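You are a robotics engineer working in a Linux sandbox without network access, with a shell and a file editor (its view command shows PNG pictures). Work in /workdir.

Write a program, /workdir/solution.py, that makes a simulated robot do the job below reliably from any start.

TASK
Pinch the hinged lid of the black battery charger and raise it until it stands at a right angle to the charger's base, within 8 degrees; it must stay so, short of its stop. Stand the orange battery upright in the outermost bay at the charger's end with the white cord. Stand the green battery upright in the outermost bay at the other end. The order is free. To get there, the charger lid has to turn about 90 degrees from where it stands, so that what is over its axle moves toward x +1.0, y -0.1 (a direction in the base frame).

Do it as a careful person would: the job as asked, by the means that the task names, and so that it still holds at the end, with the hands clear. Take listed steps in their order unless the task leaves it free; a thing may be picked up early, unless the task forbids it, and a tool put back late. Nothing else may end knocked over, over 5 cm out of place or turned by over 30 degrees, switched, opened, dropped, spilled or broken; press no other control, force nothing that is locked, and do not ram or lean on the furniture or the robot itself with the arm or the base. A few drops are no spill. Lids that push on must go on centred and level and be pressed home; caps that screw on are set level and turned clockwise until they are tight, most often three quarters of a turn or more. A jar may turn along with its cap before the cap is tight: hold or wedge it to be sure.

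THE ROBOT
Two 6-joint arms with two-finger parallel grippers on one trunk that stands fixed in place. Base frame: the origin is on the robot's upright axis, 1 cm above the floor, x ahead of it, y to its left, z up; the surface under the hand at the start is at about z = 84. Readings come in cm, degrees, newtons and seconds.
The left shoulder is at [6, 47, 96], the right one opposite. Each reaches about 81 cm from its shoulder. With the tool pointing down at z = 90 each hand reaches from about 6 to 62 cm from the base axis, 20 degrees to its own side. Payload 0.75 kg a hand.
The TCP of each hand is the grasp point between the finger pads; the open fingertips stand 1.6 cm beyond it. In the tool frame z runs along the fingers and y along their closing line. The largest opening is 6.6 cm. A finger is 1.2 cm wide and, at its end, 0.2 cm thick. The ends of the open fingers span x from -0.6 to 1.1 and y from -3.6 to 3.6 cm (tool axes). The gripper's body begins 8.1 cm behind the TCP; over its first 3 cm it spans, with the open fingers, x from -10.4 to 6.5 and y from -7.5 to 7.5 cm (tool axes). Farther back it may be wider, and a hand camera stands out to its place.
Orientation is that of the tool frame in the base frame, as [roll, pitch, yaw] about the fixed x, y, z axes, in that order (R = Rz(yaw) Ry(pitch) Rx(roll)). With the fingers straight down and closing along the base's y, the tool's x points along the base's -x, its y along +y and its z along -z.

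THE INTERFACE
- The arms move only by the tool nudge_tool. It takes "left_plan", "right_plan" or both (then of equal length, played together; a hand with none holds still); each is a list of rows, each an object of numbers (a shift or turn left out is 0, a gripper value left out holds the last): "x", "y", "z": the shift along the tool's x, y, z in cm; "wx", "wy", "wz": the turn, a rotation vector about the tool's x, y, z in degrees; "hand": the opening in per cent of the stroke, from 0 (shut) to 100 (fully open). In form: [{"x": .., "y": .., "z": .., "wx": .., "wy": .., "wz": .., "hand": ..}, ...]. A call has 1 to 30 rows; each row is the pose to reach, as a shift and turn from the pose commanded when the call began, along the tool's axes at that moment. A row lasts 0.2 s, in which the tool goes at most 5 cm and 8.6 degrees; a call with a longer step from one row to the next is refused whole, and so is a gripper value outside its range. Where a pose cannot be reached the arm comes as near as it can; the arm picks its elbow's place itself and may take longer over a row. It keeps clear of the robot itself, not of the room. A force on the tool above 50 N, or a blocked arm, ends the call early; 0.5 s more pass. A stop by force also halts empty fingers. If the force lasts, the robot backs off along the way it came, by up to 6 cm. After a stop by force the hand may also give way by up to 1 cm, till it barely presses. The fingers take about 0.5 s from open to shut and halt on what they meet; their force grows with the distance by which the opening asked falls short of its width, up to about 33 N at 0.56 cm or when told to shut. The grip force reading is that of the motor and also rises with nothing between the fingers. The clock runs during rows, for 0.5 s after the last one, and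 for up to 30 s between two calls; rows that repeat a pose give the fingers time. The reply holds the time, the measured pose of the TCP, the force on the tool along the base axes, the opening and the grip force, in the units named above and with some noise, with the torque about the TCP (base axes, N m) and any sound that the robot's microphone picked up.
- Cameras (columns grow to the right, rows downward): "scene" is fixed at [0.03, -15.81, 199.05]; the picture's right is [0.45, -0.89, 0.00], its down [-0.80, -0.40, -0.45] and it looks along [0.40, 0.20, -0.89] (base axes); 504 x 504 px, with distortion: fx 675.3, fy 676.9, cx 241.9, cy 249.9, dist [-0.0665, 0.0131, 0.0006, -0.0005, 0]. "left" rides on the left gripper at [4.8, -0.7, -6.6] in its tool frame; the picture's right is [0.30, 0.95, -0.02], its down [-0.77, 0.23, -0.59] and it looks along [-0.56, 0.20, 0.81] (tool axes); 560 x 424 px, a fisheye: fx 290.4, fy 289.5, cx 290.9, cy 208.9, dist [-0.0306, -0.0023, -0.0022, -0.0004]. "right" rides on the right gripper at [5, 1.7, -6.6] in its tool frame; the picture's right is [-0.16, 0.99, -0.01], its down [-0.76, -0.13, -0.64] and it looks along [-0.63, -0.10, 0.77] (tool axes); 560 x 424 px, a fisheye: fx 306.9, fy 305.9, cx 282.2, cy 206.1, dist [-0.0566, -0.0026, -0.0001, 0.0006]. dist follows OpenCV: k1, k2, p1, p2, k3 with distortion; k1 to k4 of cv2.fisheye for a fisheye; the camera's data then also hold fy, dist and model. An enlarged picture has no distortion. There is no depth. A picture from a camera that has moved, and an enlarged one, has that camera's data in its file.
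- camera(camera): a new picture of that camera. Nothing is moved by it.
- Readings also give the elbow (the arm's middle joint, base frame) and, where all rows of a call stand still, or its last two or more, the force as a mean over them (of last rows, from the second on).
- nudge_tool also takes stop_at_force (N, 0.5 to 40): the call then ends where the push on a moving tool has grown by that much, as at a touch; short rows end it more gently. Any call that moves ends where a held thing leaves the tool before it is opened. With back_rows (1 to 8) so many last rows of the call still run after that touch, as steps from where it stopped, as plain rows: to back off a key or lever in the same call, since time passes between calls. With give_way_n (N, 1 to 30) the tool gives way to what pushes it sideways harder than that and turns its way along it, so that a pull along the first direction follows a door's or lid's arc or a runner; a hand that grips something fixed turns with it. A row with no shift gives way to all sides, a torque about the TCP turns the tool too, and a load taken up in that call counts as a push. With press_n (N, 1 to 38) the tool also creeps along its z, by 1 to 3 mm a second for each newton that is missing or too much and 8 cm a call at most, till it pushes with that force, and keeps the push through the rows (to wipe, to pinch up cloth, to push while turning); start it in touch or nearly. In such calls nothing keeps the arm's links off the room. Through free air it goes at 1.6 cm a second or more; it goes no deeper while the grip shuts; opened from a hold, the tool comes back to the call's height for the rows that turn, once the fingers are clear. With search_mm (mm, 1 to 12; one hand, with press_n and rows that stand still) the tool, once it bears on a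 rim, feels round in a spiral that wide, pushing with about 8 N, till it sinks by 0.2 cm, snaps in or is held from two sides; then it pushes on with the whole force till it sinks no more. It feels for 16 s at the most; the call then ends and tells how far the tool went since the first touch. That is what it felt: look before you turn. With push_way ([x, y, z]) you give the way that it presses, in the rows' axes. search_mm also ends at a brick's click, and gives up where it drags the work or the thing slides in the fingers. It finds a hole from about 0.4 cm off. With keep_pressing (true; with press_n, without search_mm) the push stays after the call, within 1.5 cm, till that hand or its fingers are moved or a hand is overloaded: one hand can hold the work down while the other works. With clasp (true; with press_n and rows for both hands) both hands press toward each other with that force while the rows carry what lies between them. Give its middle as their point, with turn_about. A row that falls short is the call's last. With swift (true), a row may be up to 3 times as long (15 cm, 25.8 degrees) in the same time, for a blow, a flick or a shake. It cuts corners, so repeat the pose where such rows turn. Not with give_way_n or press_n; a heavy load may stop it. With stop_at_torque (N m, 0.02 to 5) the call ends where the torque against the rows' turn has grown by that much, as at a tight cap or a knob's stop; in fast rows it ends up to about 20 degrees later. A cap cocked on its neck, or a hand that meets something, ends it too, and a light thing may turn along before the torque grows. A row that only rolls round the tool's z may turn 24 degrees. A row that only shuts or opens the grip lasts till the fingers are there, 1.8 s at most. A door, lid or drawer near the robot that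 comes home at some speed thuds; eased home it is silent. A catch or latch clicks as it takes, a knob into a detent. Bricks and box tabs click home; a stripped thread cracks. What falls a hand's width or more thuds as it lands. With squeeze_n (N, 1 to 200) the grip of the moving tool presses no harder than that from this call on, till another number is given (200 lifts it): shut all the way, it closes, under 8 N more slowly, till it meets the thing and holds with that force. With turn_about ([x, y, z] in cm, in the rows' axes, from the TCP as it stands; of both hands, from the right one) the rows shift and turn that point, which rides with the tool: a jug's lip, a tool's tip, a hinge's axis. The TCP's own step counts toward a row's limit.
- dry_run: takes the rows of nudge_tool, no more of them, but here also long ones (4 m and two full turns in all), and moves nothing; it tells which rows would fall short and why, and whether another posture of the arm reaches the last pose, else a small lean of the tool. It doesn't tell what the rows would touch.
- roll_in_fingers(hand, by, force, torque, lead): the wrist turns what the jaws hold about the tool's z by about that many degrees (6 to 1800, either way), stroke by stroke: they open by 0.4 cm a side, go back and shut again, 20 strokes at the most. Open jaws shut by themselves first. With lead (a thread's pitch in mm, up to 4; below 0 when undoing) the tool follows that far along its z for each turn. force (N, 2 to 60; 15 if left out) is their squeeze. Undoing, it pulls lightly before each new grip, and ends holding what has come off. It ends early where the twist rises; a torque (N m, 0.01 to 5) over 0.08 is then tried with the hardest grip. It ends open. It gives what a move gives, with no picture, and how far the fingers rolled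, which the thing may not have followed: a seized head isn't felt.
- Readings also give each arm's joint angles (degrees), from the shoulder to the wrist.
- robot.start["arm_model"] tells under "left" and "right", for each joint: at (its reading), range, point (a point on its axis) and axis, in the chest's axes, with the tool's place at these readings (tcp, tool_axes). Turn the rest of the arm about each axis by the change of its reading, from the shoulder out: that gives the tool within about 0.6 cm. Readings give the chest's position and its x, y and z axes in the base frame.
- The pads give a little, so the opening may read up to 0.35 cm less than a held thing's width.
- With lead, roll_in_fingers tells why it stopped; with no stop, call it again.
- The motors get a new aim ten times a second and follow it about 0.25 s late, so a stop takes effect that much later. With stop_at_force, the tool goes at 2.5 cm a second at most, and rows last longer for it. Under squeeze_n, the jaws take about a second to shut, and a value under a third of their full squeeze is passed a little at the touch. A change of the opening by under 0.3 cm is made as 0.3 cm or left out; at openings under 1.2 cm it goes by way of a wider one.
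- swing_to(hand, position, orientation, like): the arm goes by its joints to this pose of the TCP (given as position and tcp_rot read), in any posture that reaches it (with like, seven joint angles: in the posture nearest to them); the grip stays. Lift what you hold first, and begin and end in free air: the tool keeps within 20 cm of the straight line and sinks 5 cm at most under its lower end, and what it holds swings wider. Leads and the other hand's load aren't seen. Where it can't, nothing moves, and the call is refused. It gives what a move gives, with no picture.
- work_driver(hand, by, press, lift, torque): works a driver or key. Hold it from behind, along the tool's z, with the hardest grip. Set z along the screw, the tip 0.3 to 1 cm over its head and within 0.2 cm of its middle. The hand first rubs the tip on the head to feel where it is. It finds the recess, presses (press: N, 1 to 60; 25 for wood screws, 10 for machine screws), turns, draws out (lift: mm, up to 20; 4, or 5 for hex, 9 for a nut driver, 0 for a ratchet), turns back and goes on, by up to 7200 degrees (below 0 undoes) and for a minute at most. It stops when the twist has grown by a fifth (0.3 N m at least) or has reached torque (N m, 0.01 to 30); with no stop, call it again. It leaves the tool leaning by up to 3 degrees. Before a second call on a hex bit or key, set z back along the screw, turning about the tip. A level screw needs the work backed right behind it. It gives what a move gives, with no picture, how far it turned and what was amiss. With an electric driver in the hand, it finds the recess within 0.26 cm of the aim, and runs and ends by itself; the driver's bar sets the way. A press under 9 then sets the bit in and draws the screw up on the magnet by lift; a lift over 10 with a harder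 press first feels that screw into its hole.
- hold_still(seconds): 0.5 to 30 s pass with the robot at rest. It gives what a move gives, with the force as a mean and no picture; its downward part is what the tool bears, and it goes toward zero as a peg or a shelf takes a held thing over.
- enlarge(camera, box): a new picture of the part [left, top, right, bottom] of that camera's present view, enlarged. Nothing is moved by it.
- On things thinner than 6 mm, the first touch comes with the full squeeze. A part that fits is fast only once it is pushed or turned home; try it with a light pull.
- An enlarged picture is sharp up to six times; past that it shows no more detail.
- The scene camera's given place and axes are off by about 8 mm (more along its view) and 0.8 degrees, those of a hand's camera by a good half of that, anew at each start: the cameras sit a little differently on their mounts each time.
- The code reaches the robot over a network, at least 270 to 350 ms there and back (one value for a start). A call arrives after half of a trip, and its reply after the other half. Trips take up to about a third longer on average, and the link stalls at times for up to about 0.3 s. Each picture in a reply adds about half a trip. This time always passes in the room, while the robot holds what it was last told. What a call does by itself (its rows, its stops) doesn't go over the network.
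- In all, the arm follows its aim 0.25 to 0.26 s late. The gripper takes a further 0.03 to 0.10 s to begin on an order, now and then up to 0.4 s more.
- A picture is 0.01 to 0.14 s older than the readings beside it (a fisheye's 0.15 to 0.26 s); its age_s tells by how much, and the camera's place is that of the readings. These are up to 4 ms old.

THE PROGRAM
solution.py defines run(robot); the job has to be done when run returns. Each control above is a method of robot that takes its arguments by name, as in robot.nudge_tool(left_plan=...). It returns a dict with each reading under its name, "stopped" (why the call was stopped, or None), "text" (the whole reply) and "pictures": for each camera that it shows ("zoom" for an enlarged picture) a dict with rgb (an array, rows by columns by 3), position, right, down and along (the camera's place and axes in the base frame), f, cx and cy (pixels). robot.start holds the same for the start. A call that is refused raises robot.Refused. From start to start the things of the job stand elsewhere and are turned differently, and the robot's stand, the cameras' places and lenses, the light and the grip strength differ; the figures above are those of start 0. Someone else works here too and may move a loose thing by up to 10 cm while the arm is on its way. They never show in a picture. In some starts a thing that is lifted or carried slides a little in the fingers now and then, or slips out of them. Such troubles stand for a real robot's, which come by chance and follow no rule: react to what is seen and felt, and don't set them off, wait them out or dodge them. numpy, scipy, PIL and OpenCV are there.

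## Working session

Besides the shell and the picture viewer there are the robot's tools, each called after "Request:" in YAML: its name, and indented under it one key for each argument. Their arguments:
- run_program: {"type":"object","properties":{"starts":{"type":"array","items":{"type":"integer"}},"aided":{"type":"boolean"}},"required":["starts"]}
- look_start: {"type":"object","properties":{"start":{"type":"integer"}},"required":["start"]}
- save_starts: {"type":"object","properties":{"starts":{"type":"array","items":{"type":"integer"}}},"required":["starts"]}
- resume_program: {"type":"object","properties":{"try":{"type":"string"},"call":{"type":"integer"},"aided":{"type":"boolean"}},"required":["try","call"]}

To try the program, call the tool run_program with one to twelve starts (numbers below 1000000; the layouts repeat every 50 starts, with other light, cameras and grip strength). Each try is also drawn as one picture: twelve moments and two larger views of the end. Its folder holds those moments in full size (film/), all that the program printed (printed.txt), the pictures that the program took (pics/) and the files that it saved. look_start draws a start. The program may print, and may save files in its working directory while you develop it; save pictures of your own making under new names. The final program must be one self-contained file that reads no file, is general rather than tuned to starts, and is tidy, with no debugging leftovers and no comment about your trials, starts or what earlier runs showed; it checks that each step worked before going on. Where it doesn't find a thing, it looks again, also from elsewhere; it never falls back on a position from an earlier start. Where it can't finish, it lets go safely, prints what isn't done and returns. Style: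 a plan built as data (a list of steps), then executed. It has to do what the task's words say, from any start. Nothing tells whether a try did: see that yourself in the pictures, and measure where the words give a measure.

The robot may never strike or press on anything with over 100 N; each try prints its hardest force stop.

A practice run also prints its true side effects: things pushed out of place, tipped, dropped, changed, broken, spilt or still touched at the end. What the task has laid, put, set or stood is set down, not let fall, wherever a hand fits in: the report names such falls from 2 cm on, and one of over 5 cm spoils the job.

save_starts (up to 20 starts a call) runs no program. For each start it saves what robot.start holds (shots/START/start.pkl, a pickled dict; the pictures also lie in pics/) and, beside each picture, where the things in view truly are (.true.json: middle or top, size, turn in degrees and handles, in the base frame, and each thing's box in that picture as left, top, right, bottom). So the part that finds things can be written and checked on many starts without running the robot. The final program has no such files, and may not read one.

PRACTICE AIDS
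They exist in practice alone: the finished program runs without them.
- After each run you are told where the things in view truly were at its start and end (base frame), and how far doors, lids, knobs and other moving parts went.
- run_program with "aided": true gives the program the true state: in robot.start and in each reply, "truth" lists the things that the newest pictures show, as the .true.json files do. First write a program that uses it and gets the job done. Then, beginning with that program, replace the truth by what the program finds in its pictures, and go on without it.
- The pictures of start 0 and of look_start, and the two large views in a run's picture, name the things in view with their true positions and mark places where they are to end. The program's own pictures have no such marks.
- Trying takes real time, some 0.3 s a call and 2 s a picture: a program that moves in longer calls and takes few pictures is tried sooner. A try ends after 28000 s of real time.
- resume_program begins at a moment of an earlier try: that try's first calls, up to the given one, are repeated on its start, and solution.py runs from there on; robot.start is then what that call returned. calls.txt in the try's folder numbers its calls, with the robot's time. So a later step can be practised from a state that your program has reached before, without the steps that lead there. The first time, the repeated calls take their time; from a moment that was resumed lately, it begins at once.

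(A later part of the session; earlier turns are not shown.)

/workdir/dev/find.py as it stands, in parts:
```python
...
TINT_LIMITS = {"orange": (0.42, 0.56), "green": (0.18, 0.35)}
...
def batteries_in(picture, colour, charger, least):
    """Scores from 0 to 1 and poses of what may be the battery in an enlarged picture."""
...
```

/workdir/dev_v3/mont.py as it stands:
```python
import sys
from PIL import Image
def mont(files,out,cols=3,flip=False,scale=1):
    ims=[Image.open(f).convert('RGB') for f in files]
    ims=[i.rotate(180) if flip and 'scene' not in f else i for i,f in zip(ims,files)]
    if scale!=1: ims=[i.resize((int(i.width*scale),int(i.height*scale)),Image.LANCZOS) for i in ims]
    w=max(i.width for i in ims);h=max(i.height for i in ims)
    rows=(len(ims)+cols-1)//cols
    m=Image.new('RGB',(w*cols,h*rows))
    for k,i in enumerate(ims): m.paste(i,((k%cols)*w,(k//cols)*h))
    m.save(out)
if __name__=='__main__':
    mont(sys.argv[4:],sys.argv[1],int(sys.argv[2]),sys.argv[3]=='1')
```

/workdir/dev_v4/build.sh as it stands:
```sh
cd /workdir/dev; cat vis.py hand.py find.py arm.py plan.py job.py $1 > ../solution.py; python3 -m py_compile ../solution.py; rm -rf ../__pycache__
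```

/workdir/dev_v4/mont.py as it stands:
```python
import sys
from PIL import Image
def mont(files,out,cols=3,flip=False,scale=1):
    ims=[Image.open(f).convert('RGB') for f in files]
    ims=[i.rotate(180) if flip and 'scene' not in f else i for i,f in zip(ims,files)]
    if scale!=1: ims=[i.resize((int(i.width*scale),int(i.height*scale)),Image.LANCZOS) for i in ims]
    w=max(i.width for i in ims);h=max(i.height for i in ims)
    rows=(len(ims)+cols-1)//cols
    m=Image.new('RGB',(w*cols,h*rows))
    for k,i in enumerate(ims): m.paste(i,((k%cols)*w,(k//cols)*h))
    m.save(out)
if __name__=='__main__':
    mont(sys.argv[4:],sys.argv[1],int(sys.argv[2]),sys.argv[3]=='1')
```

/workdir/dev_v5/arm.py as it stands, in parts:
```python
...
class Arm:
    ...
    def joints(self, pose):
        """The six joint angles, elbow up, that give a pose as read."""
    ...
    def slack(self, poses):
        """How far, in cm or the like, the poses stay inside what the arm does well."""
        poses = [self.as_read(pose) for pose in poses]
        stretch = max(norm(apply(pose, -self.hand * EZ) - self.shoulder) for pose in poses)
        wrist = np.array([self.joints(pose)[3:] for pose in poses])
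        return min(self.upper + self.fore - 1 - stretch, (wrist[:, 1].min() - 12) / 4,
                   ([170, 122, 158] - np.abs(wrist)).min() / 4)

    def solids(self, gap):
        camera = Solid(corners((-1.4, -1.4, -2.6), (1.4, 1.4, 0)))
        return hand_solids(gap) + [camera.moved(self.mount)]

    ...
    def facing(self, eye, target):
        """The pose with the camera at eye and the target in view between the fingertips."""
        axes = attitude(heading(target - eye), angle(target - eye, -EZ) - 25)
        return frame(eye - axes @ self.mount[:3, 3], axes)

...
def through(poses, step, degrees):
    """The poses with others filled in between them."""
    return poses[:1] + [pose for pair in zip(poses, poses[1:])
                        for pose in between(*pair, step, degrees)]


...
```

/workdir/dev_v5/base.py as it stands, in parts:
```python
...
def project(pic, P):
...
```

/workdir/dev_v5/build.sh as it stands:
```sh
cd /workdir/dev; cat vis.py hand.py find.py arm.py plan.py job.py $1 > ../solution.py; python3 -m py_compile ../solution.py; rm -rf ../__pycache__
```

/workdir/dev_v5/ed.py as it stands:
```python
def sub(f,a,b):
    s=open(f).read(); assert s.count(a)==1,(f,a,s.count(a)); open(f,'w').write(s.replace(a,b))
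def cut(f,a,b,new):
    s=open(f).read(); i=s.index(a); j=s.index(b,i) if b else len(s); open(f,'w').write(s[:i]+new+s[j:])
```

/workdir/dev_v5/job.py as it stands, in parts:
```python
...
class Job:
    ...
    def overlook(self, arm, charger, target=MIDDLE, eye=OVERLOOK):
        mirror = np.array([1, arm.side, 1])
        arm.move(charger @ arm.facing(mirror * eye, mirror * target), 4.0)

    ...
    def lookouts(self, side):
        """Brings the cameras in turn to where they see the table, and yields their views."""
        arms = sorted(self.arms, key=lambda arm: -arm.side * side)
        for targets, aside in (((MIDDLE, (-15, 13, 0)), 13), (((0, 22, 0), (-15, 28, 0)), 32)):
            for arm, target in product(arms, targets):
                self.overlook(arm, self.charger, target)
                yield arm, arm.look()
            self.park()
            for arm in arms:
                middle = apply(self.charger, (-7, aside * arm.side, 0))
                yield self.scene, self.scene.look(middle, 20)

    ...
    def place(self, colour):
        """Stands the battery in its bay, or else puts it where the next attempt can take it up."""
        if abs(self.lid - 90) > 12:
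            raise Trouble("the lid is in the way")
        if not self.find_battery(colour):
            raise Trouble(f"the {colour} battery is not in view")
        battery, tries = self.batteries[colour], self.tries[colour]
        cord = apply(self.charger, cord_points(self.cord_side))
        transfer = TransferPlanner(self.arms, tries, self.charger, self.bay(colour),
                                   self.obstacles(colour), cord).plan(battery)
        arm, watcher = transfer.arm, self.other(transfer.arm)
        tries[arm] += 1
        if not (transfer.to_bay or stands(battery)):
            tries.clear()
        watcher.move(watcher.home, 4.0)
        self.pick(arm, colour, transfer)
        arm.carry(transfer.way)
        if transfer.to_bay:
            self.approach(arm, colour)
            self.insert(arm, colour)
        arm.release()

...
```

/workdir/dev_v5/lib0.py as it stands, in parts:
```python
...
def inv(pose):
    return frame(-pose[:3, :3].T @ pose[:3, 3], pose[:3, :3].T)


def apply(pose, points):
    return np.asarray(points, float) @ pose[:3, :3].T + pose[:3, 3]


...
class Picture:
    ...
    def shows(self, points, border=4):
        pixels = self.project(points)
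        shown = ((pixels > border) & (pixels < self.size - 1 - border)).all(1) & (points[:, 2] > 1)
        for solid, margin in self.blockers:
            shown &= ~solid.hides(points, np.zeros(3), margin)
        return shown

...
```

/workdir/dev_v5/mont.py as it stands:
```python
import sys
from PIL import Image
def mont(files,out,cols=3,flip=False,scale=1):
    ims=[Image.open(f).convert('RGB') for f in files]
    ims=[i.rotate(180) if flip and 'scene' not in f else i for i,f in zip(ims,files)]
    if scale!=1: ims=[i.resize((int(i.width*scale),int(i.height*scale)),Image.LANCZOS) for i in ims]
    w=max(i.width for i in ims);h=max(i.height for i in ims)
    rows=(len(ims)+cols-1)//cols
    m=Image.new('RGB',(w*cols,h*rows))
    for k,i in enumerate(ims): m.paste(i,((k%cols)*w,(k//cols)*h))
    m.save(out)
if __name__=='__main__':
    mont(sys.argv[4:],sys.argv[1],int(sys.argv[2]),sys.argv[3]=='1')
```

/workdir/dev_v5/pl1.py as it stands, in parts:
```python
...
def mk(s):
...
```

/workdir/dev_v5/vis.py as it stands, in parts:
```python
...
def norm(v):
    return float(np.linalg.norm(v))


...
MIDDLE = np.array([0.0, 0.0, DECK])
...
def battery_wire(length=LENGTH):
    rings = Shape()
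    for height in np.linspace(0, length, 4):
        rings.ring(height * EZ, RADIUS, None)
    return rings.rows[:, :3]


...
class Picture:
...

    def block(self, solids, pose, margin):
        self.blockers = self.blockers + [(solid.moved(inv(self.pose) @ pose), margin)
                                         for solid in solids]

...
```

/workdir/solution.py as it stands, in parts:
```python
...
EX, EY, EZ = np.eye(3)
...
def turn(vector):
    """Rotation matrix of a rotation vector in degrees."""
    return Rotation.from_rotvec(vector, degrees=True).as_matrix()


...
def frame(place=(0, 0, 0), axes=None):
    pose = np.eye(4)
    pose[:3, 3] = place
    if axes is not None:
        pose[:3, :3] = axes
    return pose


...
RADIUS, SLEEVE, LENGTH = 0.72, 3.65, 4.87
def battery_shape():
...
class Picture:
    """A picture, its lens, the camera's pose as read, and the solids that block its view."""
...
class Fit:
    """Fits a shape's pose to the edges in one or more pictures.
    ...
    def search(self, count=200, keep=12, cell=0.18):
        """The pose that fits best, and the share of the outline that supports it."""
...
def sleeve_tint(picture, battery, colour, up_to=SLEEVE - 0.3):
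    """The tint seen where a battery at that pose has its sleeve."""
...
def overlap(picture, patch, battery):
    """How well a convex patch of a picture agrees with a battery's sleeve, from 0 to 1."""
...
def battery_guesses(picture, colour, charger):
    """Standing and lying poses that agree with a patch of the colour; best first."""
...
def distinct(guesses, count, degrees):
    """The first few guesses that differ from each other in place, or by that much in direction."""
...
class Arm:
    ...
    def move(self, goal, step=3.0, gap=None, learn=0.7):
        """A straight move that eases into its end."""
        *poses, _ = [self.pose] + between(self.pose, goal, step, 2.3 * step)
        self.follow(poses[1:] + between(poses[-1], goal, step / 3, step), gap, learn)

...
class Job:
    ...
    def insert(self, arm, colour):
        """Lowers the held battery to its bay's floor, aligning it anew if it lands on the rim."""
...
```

View /workdir/pics/s48.png

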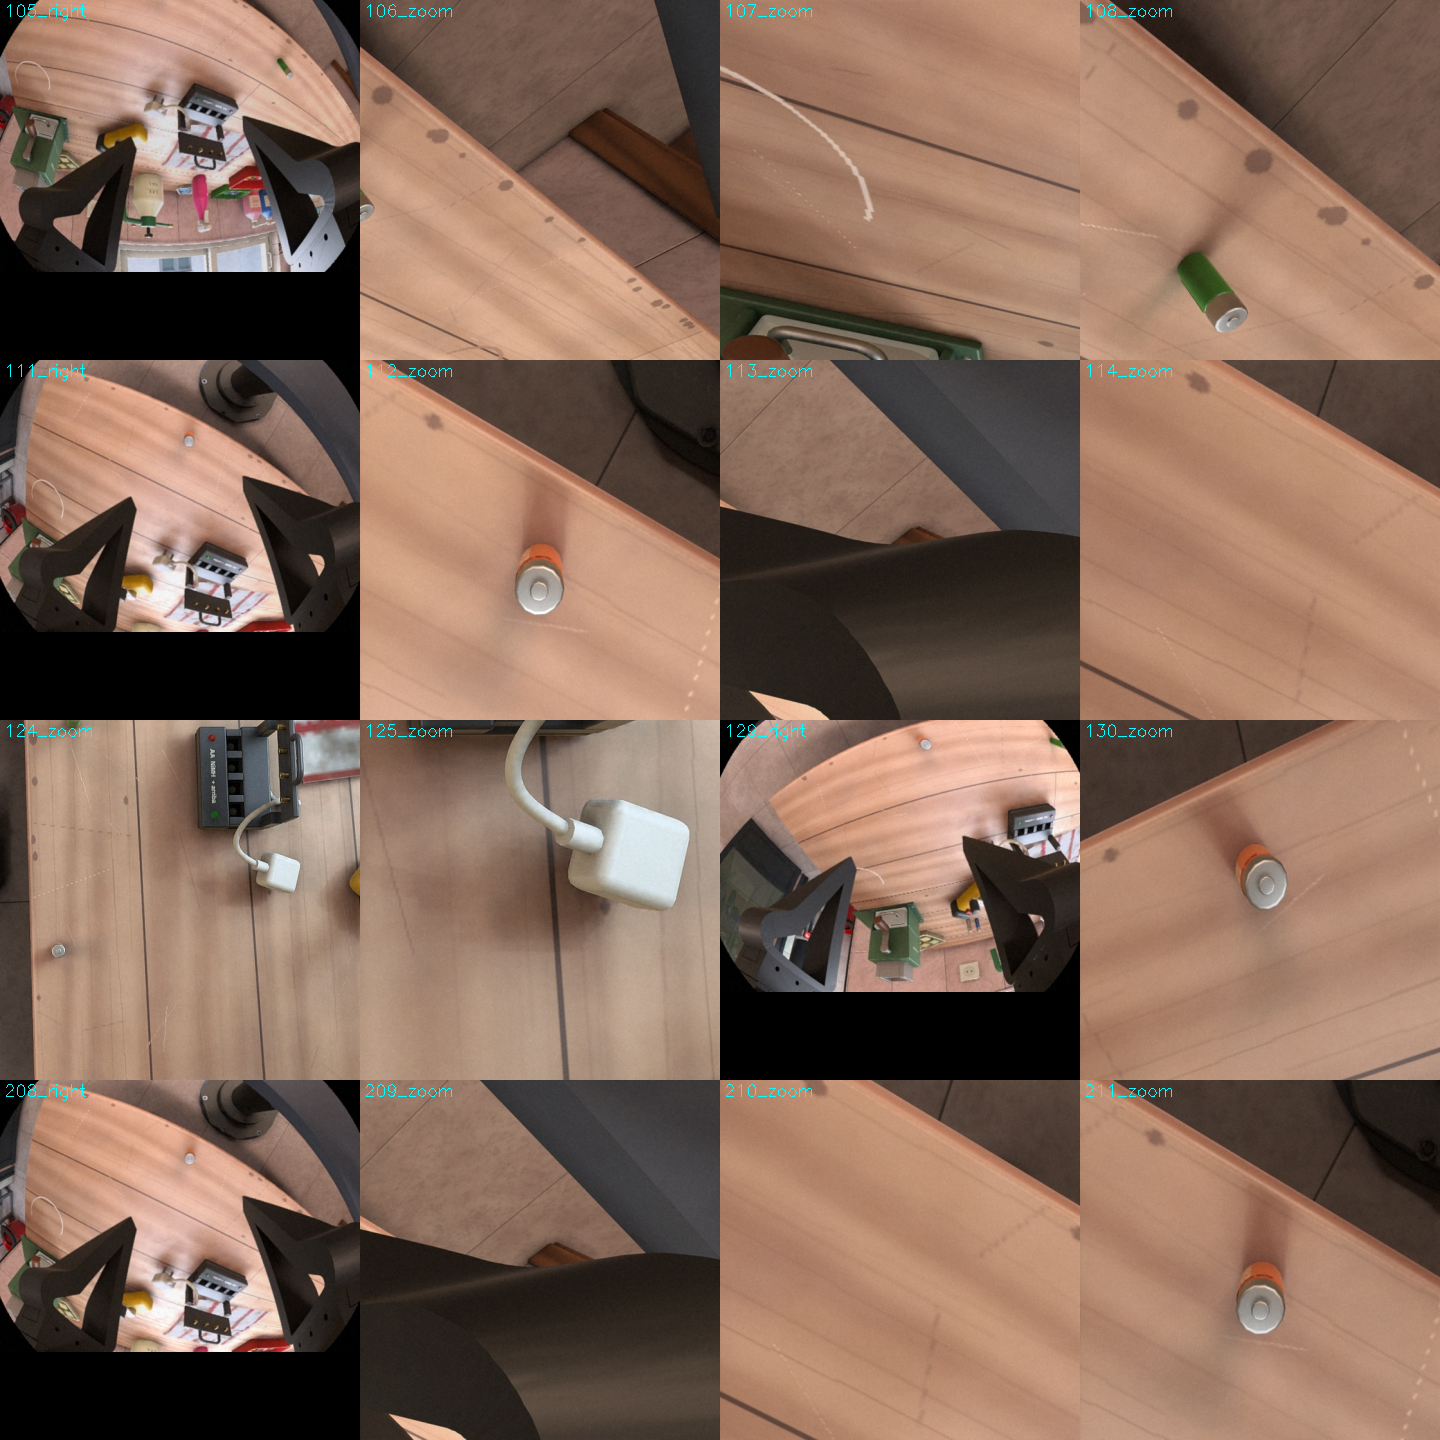

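```bash
cd /workdir && d=runs/023_start48/pics; python3 dev/mont.py pics/s48b.png 2 0 $d/116_left.png $d/120_left.png $d/139_left.png $d/133_right.png; grep -n "OVERLOOK\|SIDE_VIEW\|lookouts" dev/*.py | grep -v "^dev/[a-z]*[0-9]"; cat dev/pl1.py | head -50; cat dev/faults.py | head -80
```

```text
dev/job.py:5:OVERLOOK, SIDE_VIEW = (-23, 20, 28), (-12, 24, 22)
dev/job.py:49:    def overlook(self, arm, charger, target=MIDDLE, eye=OVERLOOK):
dev/job.py:109:    def view_charger(self, eye=OVERLOOK):
dev/job.py:138:            evidence += leftward(self.view_charger(SIDE_VIEW))
dev/job.py:172:    def lookouts(self, side):
dev/job.py:190:        for camera, view in self.lookouts(((last + [self.bay(colour)])[0] - self.charger)[1, 3]):
import sys,glob,time; sys.path.insert(0,'/workdir/dev')
from show import *
class R: pass
def mk(s):
    r=R();r.start=start(s);r.Refused=ValueError;j=Job(r)
    T=[]
    for c in ('scene','left','right'): T+=json.load(open(f'/workdir/shots/{s}/pics/000_{c}.true.json'))['things']
    ch=[t for t in T if t['name']=='battery charger'][0]
    j.charger=frame((*ch['centre'][:2],ch['foot_top_z'][0]),turn((ch['yaw']+90)*EZ));j.lid=90;j.cord_side=-1
    bs=[]
    for t in T:
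        if t['name']=='rechargeable battery' and t['centre'] not in bs: bs.append(t['centre'])
    j.batteries={c:frame((*b[:2],j.charger[2,3])) for c,b in zip(('green','orange'),bs)}
    return j
if __name__=='__main__':
  for s in range(40):
    j=mk(s)
    if len(j.batteries)<2: continue
    out=''
    for c in ('orange',):
        t0=time.time()
        P=TransferPlanner(j.arms,Counter(),j.charger,j.bay(c),j.obstacles(c),apply(j.charger,cord_points(-1)));T=P.plan(j.batteries[c])
        a=T.arm;w=j.other(a);bay=j.bay(c)
        tool=frame(bay[:3,3]-P.front[:3,3])@T.way[-1];t=inv(j.charger)@tool
        post=bay@w.facing(np.array([-9,20*w.side,12]),3*EZ)
        pick=j.batteries[c]@T.grip
        out+=' | %s y%3.0f %-5s cost %.2f pick %3.0f yaw %3.0f p %.0f pins %.2f cord %.2f slack %.1f watch %.1f%.0s'%(c[0],j.batteries[c][1,3],a.name,T.cost,heading(pick[:3,2])-outward(a,pick),heading(t[:3,2]),angle(t[:3,2],-EZ),
          room(a.solids(2.5),[t,raised(t,.6)],apply(lid_turn(90),CONTACTS)),room(a.solids(2.5),[t,raised(t,.6)],cord_points(-1)),a.slack([tool,T.way[-1]]),room(a.solids(2.5),[tool,frame((-2,0,2.8))@tool],apply(post,wire(w.solids(6.6)))),a.joints(tool)[3:].round())
        if not T.to_bay:
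            b=at_rest(raised(T.way[-1]@inv(T.grip),.2));U=P.plan(b);out+=' slack %.1f then %s %.2f %s %.0f %.0f %.1f'%(a.slack(T.way),U.arm.name,U.cost,U.to_bay,heading((inv(j.charger)@U.way[-1])[:3,2]),angle(U.grip[:3,2],-EZ),U.arm.slack(U.way))
        out+=' %s %s'%(T.to_bay,(inv(j.charger)@T.way[-1]@inv(T.grip))[:3,3]);j.batteries[c]=bay
    print(s,j.charger[:2,3],out,'%.0fs'%(time.time()-t0))

TABLE={(675.3, 295.5, 279.2): [('at_green', (-7.5, 3, 0.8), (0, 25, 0))], (655.4, 281.7, 293.2): [('at_orange', (-9, -5, 0.8), (0, 25, 0))], (662.0, 292.7, 293.5): [('stale_charger', (3, 3, 0))], (668.6, 299.6, 314.2): [('front_orange', 30, 1)], (618.0, 297.2, 301.2): [('lid', 60), ('deck_green', 0, 0)], (655.4, 298.1, 291.1): [('lift_green', 30, 0)], (608.3, 300.0, 292.0): [('stale_orange', (-3, 4, 0)), ('stale_green', (1.5, 1.5, 0))], (682.1, 292.6, 290.8): [('stale_charger', (-1, -7, 0))]}

F=[]
def fault(name):
    for f in F:
        if f[0]==name: F.remove(f);say('FAULT',f);return f
def drop(arm,tilt,axis):
    if tilt:
        b=arm.pose@arm.held
        ax=unit(arm.pose[:3,axis]*[1,1,0])
        arm.move(about(apply(b,3*EZ),turn(tilt*ax))@arm.pose,1.5)
    p=arm.pose
    arm.grip(4.0);arm.move(raised(p,3));arm.grip(0,30)
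_approach=Job.approach
def approach(self,arm,colour):
    f=fault('front_'+colour)
    if f: drop(arm,*f[1:])
    f=fault('at_'+colour)
    if f:
        b=arm.pose@arm.held;goal=apply(self.charger,f[1]);d=goal-b[:3,3]
        arm.move(frame(d*[1,1,0]+max(d[2],0)*EZ)@arm.pose,1.0);b=arm.pose@arm.held
        arm.move(frame(goal-b[:3,3])@about(b[:3,3],turn(self.charger[:3,:3]@f[2]))@arm.pose,1.0)
        arm.grip(6.6);arm.move(raised(arm.pose,4));raise Trouble('dropped')
    _approach(self,arm,colour)
    f=fault('deck_'+colour)
    if f: drop(arm,*f[1:])
Job.approach=approach
_pick=Job.pick
def pick(self,arm,colour,transfer):
    f=fault('stale_'+colour)
    if f: self.batteries[colour]=frame(f[1])@self.batteries[colour]
    _pick(self,arm,colour,transfer)
    f=fault('lift_'+colour)
    if f: arm.move(raised(arm.pose,2));drop(arm,*f[1:])
Job.pick=pick
_place=Job.place
def place(self,colour):
    f=fault('bay_'+colour)
    if f: self.bay=lambda c:Job.bay(self,c)@frame((0,f[1],0))
    try: _place(self,colour)
    finally:
        if f: del self.bay
_swing=Job.swing_lid
def swing(self,arm,angles):
    f=fault('lid');lin=np.linspace
    if f: np.linspace=lambda a,b,n,**k: lin(a,f[1] if np.ndim(b)==0 and abs(b-90)==1.5 else b,n,**k)
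    try: _swing(self,arm,angles)
    finally: np.linspace=lin
    if f: self.lid=90.5
Job.swing_lid=swing
_choose=choose_lid_grips
def choose_lid_grips(*a):
    f=fault('stale_charger')
    if f: STATE['job'].charger=frame(f[1])@STATE['job'].charger
    return _choose(*a)
PLAN=[s._replace(action=place) if s.arguments else s for s in PLAN]
_run2=run
def run(robot):
    F.extend(TABLE.get(tuple(round(float(robot.start['pictures'][c]['f']),1) for c in ('scene','left','right')),[]))
    _run2(robot)
```

View /workdir/pics/s48b.png

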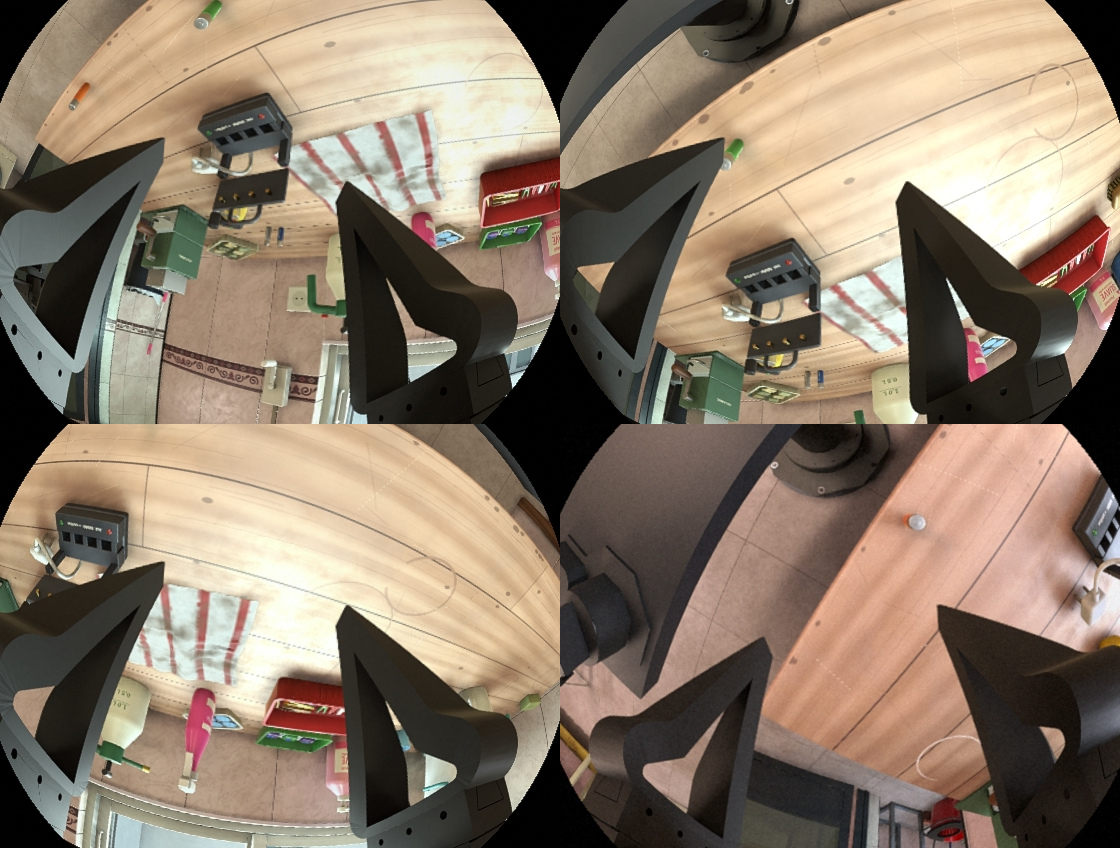

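```bash
cd /workdir && sed -n 1,25p dev/show.py; cat > dev/s48.py <<'E'
import sys,json; sys.path.insert(0,'/workdir')
sys.dont_write_bytecode=True
from solution import *
np.set_printoptions(precision=2,suppress=True)
d='/workdir/runs/023_start48/pics/'
def load(n):
    j=json.load(open(d+n+'.json')); j['rgb']=cv2.imread(d+n+'.png')[:,:,::-1]; return Picture(j)
ch=frame((52.8,8.6,84.4),turn(5*EZ))
for n in '026_zoom 117_zoom 167_zoom 112_zoom 130_zoom 134_zoom 135_zoom 211_zoom'.split():
    p=load(n); print(n,p.pose[:3,3],p.focal,p.size)
    g=battery_guesses(p,'orange',ch); print('  guesses',len(g))
    for patch,guess in distinct(g,6,40):
        pose,sup=Fit(battery_shape(),[p],guess,(0.4,0.4,0.4,4,4,0),LENGTH/2*EZ).search(40,4,0.1)
        print('   ',pose[:3,3],pose[:3,2],'sup %.2f agree %.2f tint %.2f'%(sup,overlap(p,patch,pose),sleeve_tint(p,pose,'orange')))
E
python3 dev/s48.py; d=runs/023_start48/pics; python3 dev/mont.py pics/s48b.png 2 0 $d/026_zoom.png $d/117_zoom.png
```

```text
import sys; sys.path.insert(0,'/workdir/dev')
from util import *
g={};exec(''.join(open(f'/workdir/dev/{n}.py').read() for n in('vis','hand','find','arm','plan','job')),g); globals().update({k:v for k,v in g.items() if not k.startswith('__')})
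def entry(e):
    sh=Shape();sh.rows=e['rows'].astype(float);sh.solids=[Solid(p) for p in e['solids']]
    return sh,[unpack(g,dict(d,rgb=cv2.imdecode(d['jpg'],1))) for d in e['pics']]
if __name__=='__main__':
    ims=[]
    for arg in sys.argv[3:]:
        run,ks=arg.split(':');L=log(run)
        for k in ks.split(','):
            e=L[int(k)];sh,ps=entry(e)
            for p in ps: ims.append(overlay(g,p,sh,e['pose']))
    sheet(ims,int(sys.argv[1]),size=int(sys.argv[2]))
026_zoom [ 27.85  26.5  112.27] [602.6 602.6] [560 560]
  guesses 15
    [ 34.24 -10.67  85.88] [-0.22  0.98 -0.01] sup 0.23 agree 0.25 tint 0.48
    [33.44 -7.02 85.71] [ 0.2  -0.98  0.04] sup 0.31 agree 0.28 tint 0.78
    [33.68 -7.43 84.46] [-0.01  0.07  1.  ] sup 0.43 agree 0.46 tint 0.83
117_zoom [ 28.77  26.93 112.06] [622.6 622.6] [560 560]
  guesses 11
    [ 34.06 -10.68  85.78] [-0.17  0.98 -0.02] sup 0.23 agree 0.27 tint 0.64
    [33.37 -7.07 85.69] [ 0.19 -0.98  0.04] sup 0.29 agree 0.28 tint 0.76
    [33.6  -7.4  84.46] [-0.    0.07  1.  ] sup 0.43 agree 0.44 tint 0.83
167_zoom [ 28.79  26.99 112.21] [618.5 618.5] [560 560]
  guesses 11
    [ 34.07 -10.58  85.93] [-0.19  0.98 -0.05] sup 0.23 agree 0.27 tint 0.61
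    [33.38 -7.   85.68] [ 0.18 -0.98  0.04] sup 0.31 agree 0.28 tint 0.81
    [33.6  -7.37 84.45] [-0.    0.07  1.  ] sup 0.42 agree 0.44 tint 0.83
112_zoom [ 32.6  -12.86 111.82] [1254.7 1254.7] [560 560]
  guesses 4
    [ 41.32 -16.09  85.16] [-0.1   0.99  0.  ] sup 0.03 agree 0.62 tint 0.26
    [ 40.87 -12.42  85.16] [ 0.1 -1.  -0. ] sup 0.04 agree 0.65 tint 0.26
130_zoom [ 32.63 -13.39 112.18] [930.8 930.8] [560 560]
  guesses 5
    [39.99 -9.65 85.12] [0.11 0.99 0.  ] sup 0.03 agree 0.71 tint 0.25
    [40.37 -6.01 85.11] [-0.1  -0.99  0.  ] sup 0.03 agree 0.71 tint 0.25
    [ 36.97 -13.    84.16] [-0.04  0.05  1.  ] sup 0.71 agree 0.32 tint 0.67
134_zoom [ 31.79 -13.49 112.02] [1608. 1608.] [560 560]
  guesses 0
135_zoom [ 31.79 -13.49 112.02] [1083.4 1083.4] [560 560]
  guesses 6
    [ 40.23 -16.25  85.16] [-0.11  0.99 -0.  ] sup 0.04 agree 0.71 tint 0.25
    [ 39.95 -12.61  85.18] [ 0.09 -1.   -0.  ] sup 0.05 agree 0.65 tint 0.25
211_zoom [ 32.58 -13.05 111.58] [1237. 1237.] [560 560]
  guesses 8
    [ 37.19 -10.87  85.02] [0.1  0.99 0.02] sup 0.12 agree 0.53 tint 0.25
    [37.65 -7.27 85.09] [-0.1  -1.    0.02] sup 0.23 agree 0.52 tint 0.25
    [ 41.27 -16.12  85.14] [-0.11  0.99 -0.  ] sup 0.05 agree 0.65 tint 0.25
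    [ 41.07 -12.48  85.2 ] [ 0.1 -1.  -0. ] sup 0.04 agree 0.59 tint 0.26
```

View /workdir/pics/s48b.png

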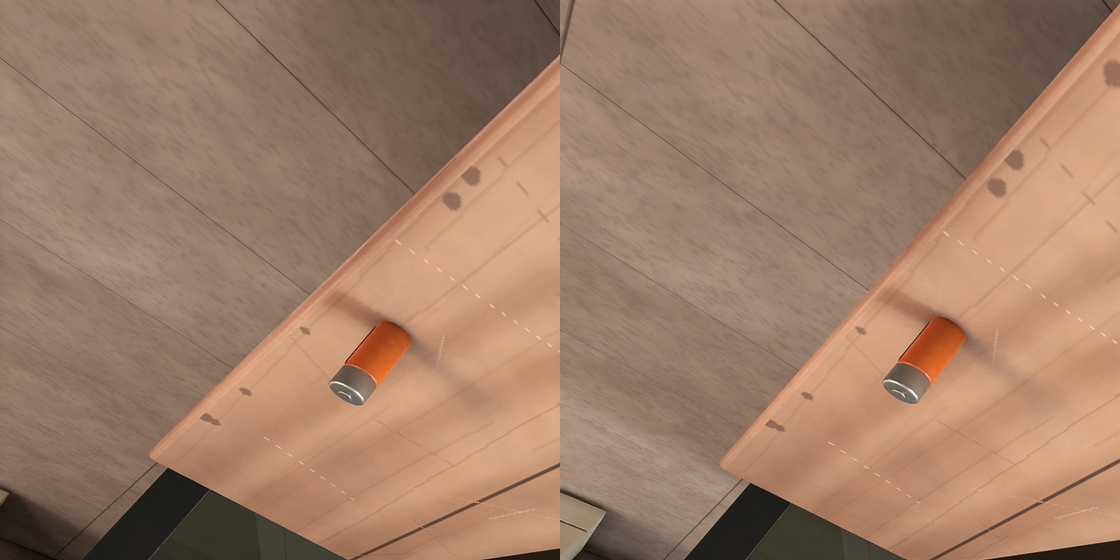

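```bash
cd /workdir && for n in 116_left 117_zoom 111_right 112_zoom 130_zoom 124_zoom 228_zoom 229_zoom 216_zoom 220_zoom; do echo $n $(cat runs/023_start48/pics/$n.json); done; grep -n "focal" solution.py
```

```text
116_left {"position": [28.77, 26.93, 112.06], "right": [0.4156, 0.9064, -0.0753], "down": [0.4458, -0.1308, 0.8855], "along": [0.7928, -0.4016, -0.4585], "f": 288.1, "cx": 276.0, "cy": 209.7, "fy": 287.2, "dist": [-0.0552, -0.0029, -0.0031, -0.0009], "model": "fisheye", "age_s": 0.233}
117_zoom {"position": [28.77, 26.93, 112.06], "right": [0.4156, 0.9065, -0.0753], "down": [0.4458, -0.1308, 0.8855], "along": [0.7928, -0.4015, -0.4585], "f": 622.6, "cx": 945.8, "cy": 695.3, "age_s": 0.232}
111_right {"position": [32.6, -12.86, 111.81], "right": [-0.6001, 0.7913, -0.1173], "down": [0.6771, 0.5806, 0.4522], "along": [0.4259, 0.1919, -0.8842], "f": 290.5, "cx": 281.1, "cy": 213.3, "fy": 289.6, "dist": [-0.0488, 0.0093, -0.0053, 0.0005], "model": "fisheye", "age_s": 0.204}
112_zoom {"position": [32.6, -12.86, 111.82], "right": [-0.6001, 0.7912, -0.1174], "down": [0.6772, 0.5807, 0.452], "along": [0.4258, 0.1918, -0.8843], "f": 1254.7, "cx": 219.4, "cy": 744.9, "age_s": 0.21}
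130_zoom {"position": [32.63, -13.39, 112.18], "right": [0.1804, 0.9812, -0.0685], "down": [0.7012, -0.0793, 0.7085], "along": [0.6898, -0.1758, -0.7023], "f": 930.8, "cx": 142.5, "cy": 921.0, "age_s": 0.193}
124_zoom {"position": [33.11, -7.43, 174.09], "right": [0.9959, 0.0908, 0.0], "down": [0.0897, -0.9837, -0.156], "along": [-0.0142, 0.1554, -0.9878], "f": 1161.0, "cx": 69.5, "cy": 85.2, "age_s": 0.1}
228_zoom {"position": [39.33, 8.9, 94.19], "right": [0.3596, 0.9253, -0.1204], "down": [0.2941, 0.0101, 0.9557], "along": [0.8856, -0.3791, -0.2685], "f": 217.2, "cx": 94.0, "cy": 465.6, "age_s": 0.224}
229_zoom {"position": [45.77, -18.3, 105.91], "right": [-0.8644, 0.5026, 0.0146], "down": [0.1502, 0.2305, 0.9614], "along": [0.4799, 0.8332, -0.2747], "f": 631.3, "cx": 54.6, "cy": 602.0, "age_s": 0.199}
216_zoom {"position": [29.14, 0.24, 95.37], "right": [0.7782, 0.6162, -0.1218], "down": [0.2618, -0.142, 0.9546], "along": [0.5709, -0.7747, -0.2718], "f": 465.1, "cx": 322.0, "cy": 507.6, "age_s": 0.245}
220_zoom {"position": [31.17, -3.72, 90.04], "right": [0.7785, 0.6151, -0.1246], "down": [0.2596, -0.1349, 0.9562], "along": [0.5714, -0.7768, -0.2647], "f": 452.5, "cx": 333.6, "cy": 405.3, "age_s": 0.222}
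285:        self.focal = np.array([data["f"], data.get("fy", data["f"])], float)
307:        return np.stack([u, v], -1) * self.focal + self.centre
310:        flat = ((np.asarray(pixels, float) - self.centre) / self.focal).reshape(-1, 1, 2)
407:        return picture.focal[0] / norm(apply(pose, self.pivot))
620:            area = moments["m00"] * (norm(place - picture.pose[:3, 3]) / picture.focal[0]) ** 2
898:    half = np.clip(np.arctan(radius / norm(point)) * lens.focal[0], 42, 150)
```

```bash
cd /workdir/dev && cp ../solution.py /tmp/solution_run023.py && python3 - <<'E'
from ed import *
sub('vis.py','''    def block(self, solids, pose, margin):''','''    def solid_angle(self, outline):
        rays = self.rays(outline)
        return norm(np.cross(rays, np.roll(rays, 1, axis=0)).sum(0)) / 2

    def block(self, solids, pose, margin):''') if 'def block' in open('vis.py').read() else sub('hand.py','''    def block(self, solids, pose, margin):''','''    def solid_angle(self, outline):
        rays = self.rays(outline)
        return norm(np.cross(rays, np.roll(rays, 1, axis=0)).sum(0)) / 2

    def block(self, solids, pose, margin):''')
sub('find.py','''area = moments["m00"] * (norm(place - picture.pose[:3, 3]) / picture.focal[0]) ** 2''','''area = picture.solid_angle(patch) * norm(place - picture.pose[:3, 3]) ** 2''')
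sub('job.py','''OVERLOOK, SIDE_VIEW = (-23, 20, 28), (-12, 24, 22)
''','''# Places of the left hand's camera in the charger's frame; the right one's are their mirror images.
OVERLOOK, SIDE_VIEW, OUTPOST = (-23, 20, 28), (-12, 24, 22), (-12, 30, 26)

# The rounds of a search: from where to where each hand looks, and how far aside the scene camera.
SEARCH = (([(OVERLOOK, MIDDLE), (OVERLOOK, (-15, 13, 0)), (OUTPOST, (-14, 16, 0))], 13),
          ([(OVERLOOK, (0, 22, 0)), (OVERLOOK, (-15, 28, 0))], 32))
''')
sub('job.py','''        for targets, aside in (((MIDDLE, (-15, 13, 0)), 13), (((0, 22, 0), (-15, 28, 0)), 32)):
            for arm, target in product(arms, targets):
                self.overlook(arm, self.charger, target)
''','''        for looks, aside in SEARCH:
            for arm, (eye, target) in product(arms, looks):
                self.overlook(arm, self.charger, target, eye)
''')
sub('job.py','''        watcher.move(watcher.home, 4.0)
''','''        watcher.move(watcher.home, 4.0)
        self.overlook(arm, self.charger)
''')
E
cd .. && sh dev/build.sh && awk 'length>100' solution.py; python3 dev/s48.py; nproc; head -30 runs/023_start48/calls.txt | cut -c1-120
```

```text
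026_zoom [ 27.85  26.5  112.27] [602.6 602.6] [560 560]
  guesses 126
    [33.7  -7.56 84.35] [-0.01  0.06  1.  ] sup 0.43 agree 0.89 tint 0.83
    [ 34.19 -10.85  85.64] [-0.15  0.99  0.02] sup 0.33 agree 0.48 tint 0.66
    [33.63 -7.1  85.49] [ 0.15 -0.99  0.07] sup 0.38 agree 0.55 tint 0.83
    [34.29 -9.64 85.11] [-0.8   0.6   0.03] sup 0.14 agree 0.56 tint 0.68
    [31.18 -7.46 85.18] [ 0.82 -0.57 -0.01] sup 0.16 agree 0.53 tint 0.52
    [30.75 -8.49 84.73] [ 0.98  0.2  -0.02] sup 0.23 agree 0.45 tint 0.34
117_zoom [ 28.77  26.93 112.06] [622.6 622.6] [560 560]
  guesses 120
    [33.62 -7.53 84.35] [-0.    0.06  1.  ] sup 0.43 agree 0.88 tint 0.83
    [ 34.03 -10.88  85.65] [-0.12  0.99  0.01] sup 0.35 agree 0.49 tint 0.63
    [33.58 -7.17 85.74] [ 0.12 -0.99  0.01] sup 0.40 agree 0.48 tint 0.64
    [34.13 -9.63 85.15] [-0.81  0.59  0.02] sup 0.15 agree 0.53 tint 0.68
    [31.17 -7.45 85.21] [ 0.83 -0.56 -0.02] sup 0.13 agree 0.54 tint 0.67
    [30.71 -8.51 84.73] [ 0.98  0.22 -0.  ] sup 0.17 agree 0.45 tint 0.34
167_zoom [ 28.79  26.99 112.21] [618.5 618.5] [560 560]
  guesses 120
    [33.61 -7.49 84.35] [-0.    0.07  1.  ] sup 0.42 agree 0.87 tint 0.83
    [ 34.01 -10.81  85.64] [-0.12  0.99  0.01] sup 0.32 agree 0.49 tint 0.71
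    [33.56 -7.08 85.65] [ 0.12 -0.99  0.03] sup 0.39 agree 0.50 tint 0.81
    [34.11 -9.51 85.19] [-0.81  0.59  0.01] sup 0.14 agree 0.55 tint 0.68
    [31.14 -7.34 85.18] [ 0.81 -0.58 -0.01] sup 0.14 agree 0.55 tint 0.60
    [30.7  -8.43 84.71] [0.98 0.21 0.  ] sup 0.16 agree 0.46 tint 0.34
112_zoom [ 32.6  -12.86 111.82] [1254.7 1254.7] [560 560]
  guesses 4
    [ 41.32 -16.09  85.16] [-0.1   0.99  0.  ] sup 0.03 agree 0.62 tint 0.26
    [ 40.87 -12.42  85.16] [ 0.1 -1.  -0. ] sup 0.04 agree 0.65 tint 0.26
130_zoom [ 32.63 -13.39 112.18] [930.8 930.8] [560 560]
  guesses 4
    [39.99 -9.65 85.12] [0.11 0.99 0.  ] sup 0.03 agree 0.71 tint 0.25
    [40.37 -6.01 85.11] [-0.1  -0.99  0.  ] sup 0.03 agree 0.71 tint 0.25
134_zoom [ 31.79 -13.49 112.02] [1608. 1608.] [560 560]
  guesses 0
135_zoom [ 31.79 -13.49 112.02] [1083.4 1083.4] [560 560]
  guesses 10
    [ 40.23 -16.25  85.16] [-0.11  0.99 -0.  ] sup 0.04 agree 0.71 tint 0.25
    [ 39.95 -12.61  85.18] [ 0.09 -1.   -0.  ] sup 0.05 agree 0.65 tint 0.25
    [ 36.8  -10.95  85.06] [-0.11  0.99 -0.  ] sup 0.05 agree 0.72 tint 0.25
    [35.87 -8.2  85.07] [ 0.15 -0.99 -0.02] sup 0.20 agree 0.33 tint 0.25
211_zoom [ 32.58 -13.05 111.58] [1237. 1237.] [560 560]
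  guesses 8
    [ 37.19 -10.87  85.02] [0.1  0.99 0.02] sup 0.12 agree 0.53 tint 0.25
    [37.65 -7.27 85.09] [-0.1  -1.    0.02] sup 0.23 agree 0.52 tint 0.25
    [ 41.27 -16.12  85.14] [-0.11  0.99 -0.  ] sup 0.05 agree 0.65 tint 0.25
    [ 41.07 -12.48  85.2 ] [ 0.1 -1.  -0. ] sup 0.04 agree 0.59 tint 0.26
2
1 1.4 s swing_to
2 1.7 s camera
3 4.2 s swing_to
4 4.5 s camera
5 5.1 s camera
6 6.7 s enlarge
7 9.5 s nudge_tool
8 12.1 s nudge_tool
9 12.4 s enlarge
10 15.1 s enlarge
11 20.1 s nudge_tool
12 20.4 s camera
13 20.9 s enlarge
14 21.4 s enlarge
15 22.6 s enlarge
16 24.9 s nudge_tool
17 25.2 s camera
18 25.7 s enlarge
19 26.1 s enlarge
20 26.8 s enlarge
21 28.6 s nudge_tool
22 28.8 s camera
23 29.3 s enlarge
24 31.9 s nudge_tool
25 32.2 s camera
26 33.8 s swing_to
27 35.9 s swing_to
28 36.2 s enlarge
29 36.7 s enlarge
30 39.2 s nudge_tool
```

```bash
cd /workdir && cat > dev/s49.py <<'E'
import sys; sys.path.insert(0,'/workdir/dev')
sys.dont_write_bytecode=True
from pl1 import *
out=[]
for s in range(40):
    j=mk(s)
    for a in j.arms:
        m=np.array([1,a.side,1])
        P=[j.charger@a.facing(m*e,m*t) for e,t in SEARCH[0][0]]
        way=through([P[1],P[2],P[0]],3,7)+through([P[2],a.home],3,7)
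        low=min(apply(P[2],so.points)[:,2].min() for so in a.solids(6.6))-j.charger[2,3]
        out.append((a.slack(way),s,a.name,a.joints(P[2]).round(),round(low,1),P[2][:3,3].round()))
for o in sorted(out,key=lambda o:o[0])[:5]: print(o)
J=np.array([o[3] for o in out]);print(J.min(0),J.max(0));print(j.arms[0].limits)
E
python3 dev/s49.py
cat > dev/s50.py <<'E'
import sys,glob,os; sys.path.insert(0,'/workdir/dev'); sys.path.insert(0,'/tmp')
sys.dont_write_bytecode=True
from pl1 import *
import solution_run023 as old
from collections import Counter
C=Counter()
for run in sorted(glob.glob('/workdir/runs/02[12]_start*')+glob.glob('/workdir/runs/018_start*')):
    s=int(run.split('start')[1])%50; j=mk(s)
    if len(j.batteries)<2: continue
    fs=[f for f in sorted(glob.glob(run+'/pics/*.png')) if 8<int(os.path.basename(f)[:3])<28]
    for f in fs:
        d=json.load(open(f[:-4]+'.json')); d['rgb']=cv2.imread(f)[:,:,::-1]; p=Picture(d)
        for c,b in j.batteries.items():
            if 'zoom' in f:
                if C['z']%3==0:
                    for sc,pose in batteries_in(p,c,j.charger,TINT_LIMITS[c][0]):
                        e=norm((pose-b)[:2,3])
                        if e>7: print('FALSE',f,c,round(sc,2),pose[:3,3],b[:3,3],flush=True)
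                C['z']+=1
            elif p.shows(apply(inv(p.pose)@b,[EZ*2]))[0]:
                r=[any(norm((pose-b)[:2,3])<6 for _,pose in distinct(bg(p,c,j.charger),3,180)) for bg in (old.battery_guesses,battery_guesses)]
                C[(c,*r)]+=1
                if r==[True,False]: print('LOST',f,c)
print(C)
E
timeout 560 python3 dev/s50.py
```

```text
(np.float64(3.3910034072187116), 30, 'right', array([ 44.,  32.,  52.,   3.,  94., -59.]), np.float64(17.6), array([ 39., -14., 105.]))
(np.float64(4.497602499613684), 21, 'left', array([-36.,  26.,  61.,  -3.,  91.,  58.]), np.float64(17.7), array([ 41.,  20., 105.]))
(np.float64(5.4042004337639895), 32, 'right', array([ 45.,  22.,  67.,   3.,  89., -50.]), np.float64(17.6), array([ 35., -17., 105.]))
(np.float64(5.434183653567331), 7, 'right', array([ 45.,  20.,  69.,   3.,  89., -55.]), np.float64(18.0), array([ 34., -17., 105.]))
(np.float64(5.5407532259780155), 9, 'right', array([ 48.,  20.,  70.,   2.,  88., -45.]), np.float64(18.0), array([ 33., -16., 105.]))
[-39.  -2.  52.  -4.  83. -79.] [48. 32. 98.  3. 94. 82.]
[[-172. -101.    5. -172. -102. -172.]
 [ 172.   67.  175.  172.  123.  172.]]
FALSE /workdir/runs/022_start1401/pics/024_zoom.png orange 0.67 [ 67.49 -13.89  85.28] [ 42.  -14.4  84.8]
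Counter({'z': 454, ('green', True, True): 70, ('orange', True, True): 60, ('orange', False, False): 16, ('green', False, False): 12})
```

```bash
cd /workdir && cat > dev/s51.py <<'E'
import sys,glob,os; sys.path.insert(0,'/workdir/dev'); sys.path.insert(0,'/tmp')
sys.dont_write_bytecode=True
from pl1 import *
import solution_run023 as old
f='/workdir/runs/022_start1401/pics/024_zoom.png';j=mk(1)
d=json.load(open(f[:-4]+'.json'));print(d); d['rgb']=cv2.imread(f)[:,:,::-1]; p=Picture(d);print(j.charger[:3,3])
im=cv2.imread(f)
for bi in (old.batteries_in,batteries_in):
  for sc,pose in bi(p,'orange',j.charger,.42):
    print(bi is batteries_in,sc,pose[:3,3],pose[:3,2],sleeve_tint(p,pose,'orange'))
    for u,v in p.project(apply(inv(p.pose)@pose,battery_wire())): cv2.circle(im,(int(u),int(v)),1,(255,255,0),-1)
cv2.imwrite('/workdir/pics/s48b.png',im)
E
python3 dev/s51.py; grep "SURVEY\|cand\|FOUND" runs/022_start1401/trace.txt | head -8 | cut -c1-150
```

```text
{'position': [39.67, 22.0, 101.53], 'right': [0.7282, 0.6738, -0.1256], 'down': [0.3412, -0.1973, 0.9191], 'along': [0.5946, -0.7121, -0.3736], 'f': 518.5, 'cx': 410.8, 'cy': 456.7, 'age_s': 0.184}
[47.2  4.3 84.8]
False 0.6733371030099371 [ 67.49 -13.89  85.28] [ 0.61 -0.79  0.  ] 0.5040795
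True 0.6733371030099371 [ 67.49 -13.89  85.28] [ 0.61 -0.79  0.  ] 0.5040795
SURVEY t 12.1 [47.94  4.5  84.91] yaw 3.9 lid 1.1 cord -1 [0.42 0.22]
  cand 0.80 orange [ -6.49 -18.27  -0.09] [0. 0. 1.] tint 0.83
FOUND t 19.9 orange [ -6.49 -18.27  -0.09] [0. 0. 1.]
  cand 0.77 green [-11.31  11.77  -0.09] [0. 0. 1.] tint 0.57
FOUND t 22.9 green [-11.31  11.77  -0.09] [0. 0. 1.]
SURVEY t 102.0 [48.44  4.42 84.77] yaw 3.5 lid 86.0 cord -1 [0.42 0.23]
  cand 0.83 orange [ -7.45 -18.43  -0.11] [0. 0. 1.] tint 0.84
FOUND t 115.8 orange [ -7.45 -18.43  -0.11] [0. 0. 1.]
```

View /workdir/pics/s48b.png

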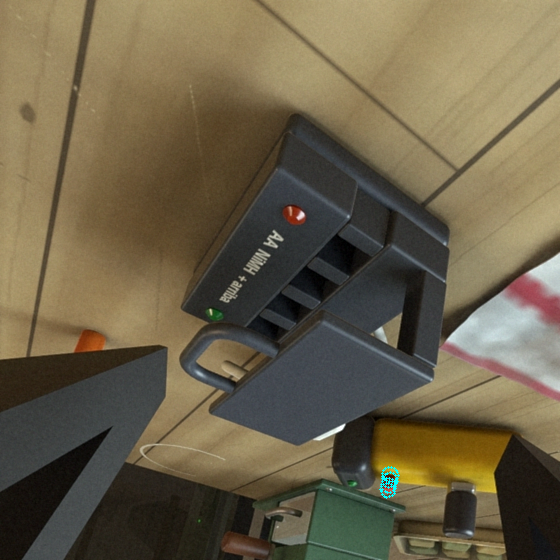

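```bash
cd /workdir && for r in runs/019_start*; do echo $r $(grep FAULT $r/trace.txt | tr '\n' ' '); done; sh dev/build.sh "debug.py faults.py"
```

```text
runs/019_start161812 FAULT ('front_orange', 30, 1)
runs/019_start271811 FAULT ('stale_charger', (3, 3, 0))
runs/019_start3018
runs/019_start31410 FAULT ('at_orange', (-9, -5, 0.8), (0, 25, 0))
runs/019_start4213 FAULT ('lid', 60) FAULT ('deck_green', 0, 0)
runs/019_start600019
runs/019_start65515 FAULT ('stale_orange', (-3, 4, 0)) FAULT ('stale_green', (1.5, 1.5, 0))
runs/019_start777717
runs/019_start888814 FAULT ('lift_green', 30, 0)
runs/019_start90016 FAULT ('stale_charger', (-1, -7, 0))
runs/019_start999909 FAULT ('at_green', (-7.5, 3, 0.8), (0, 25, 0))
runs/019_start999920
```

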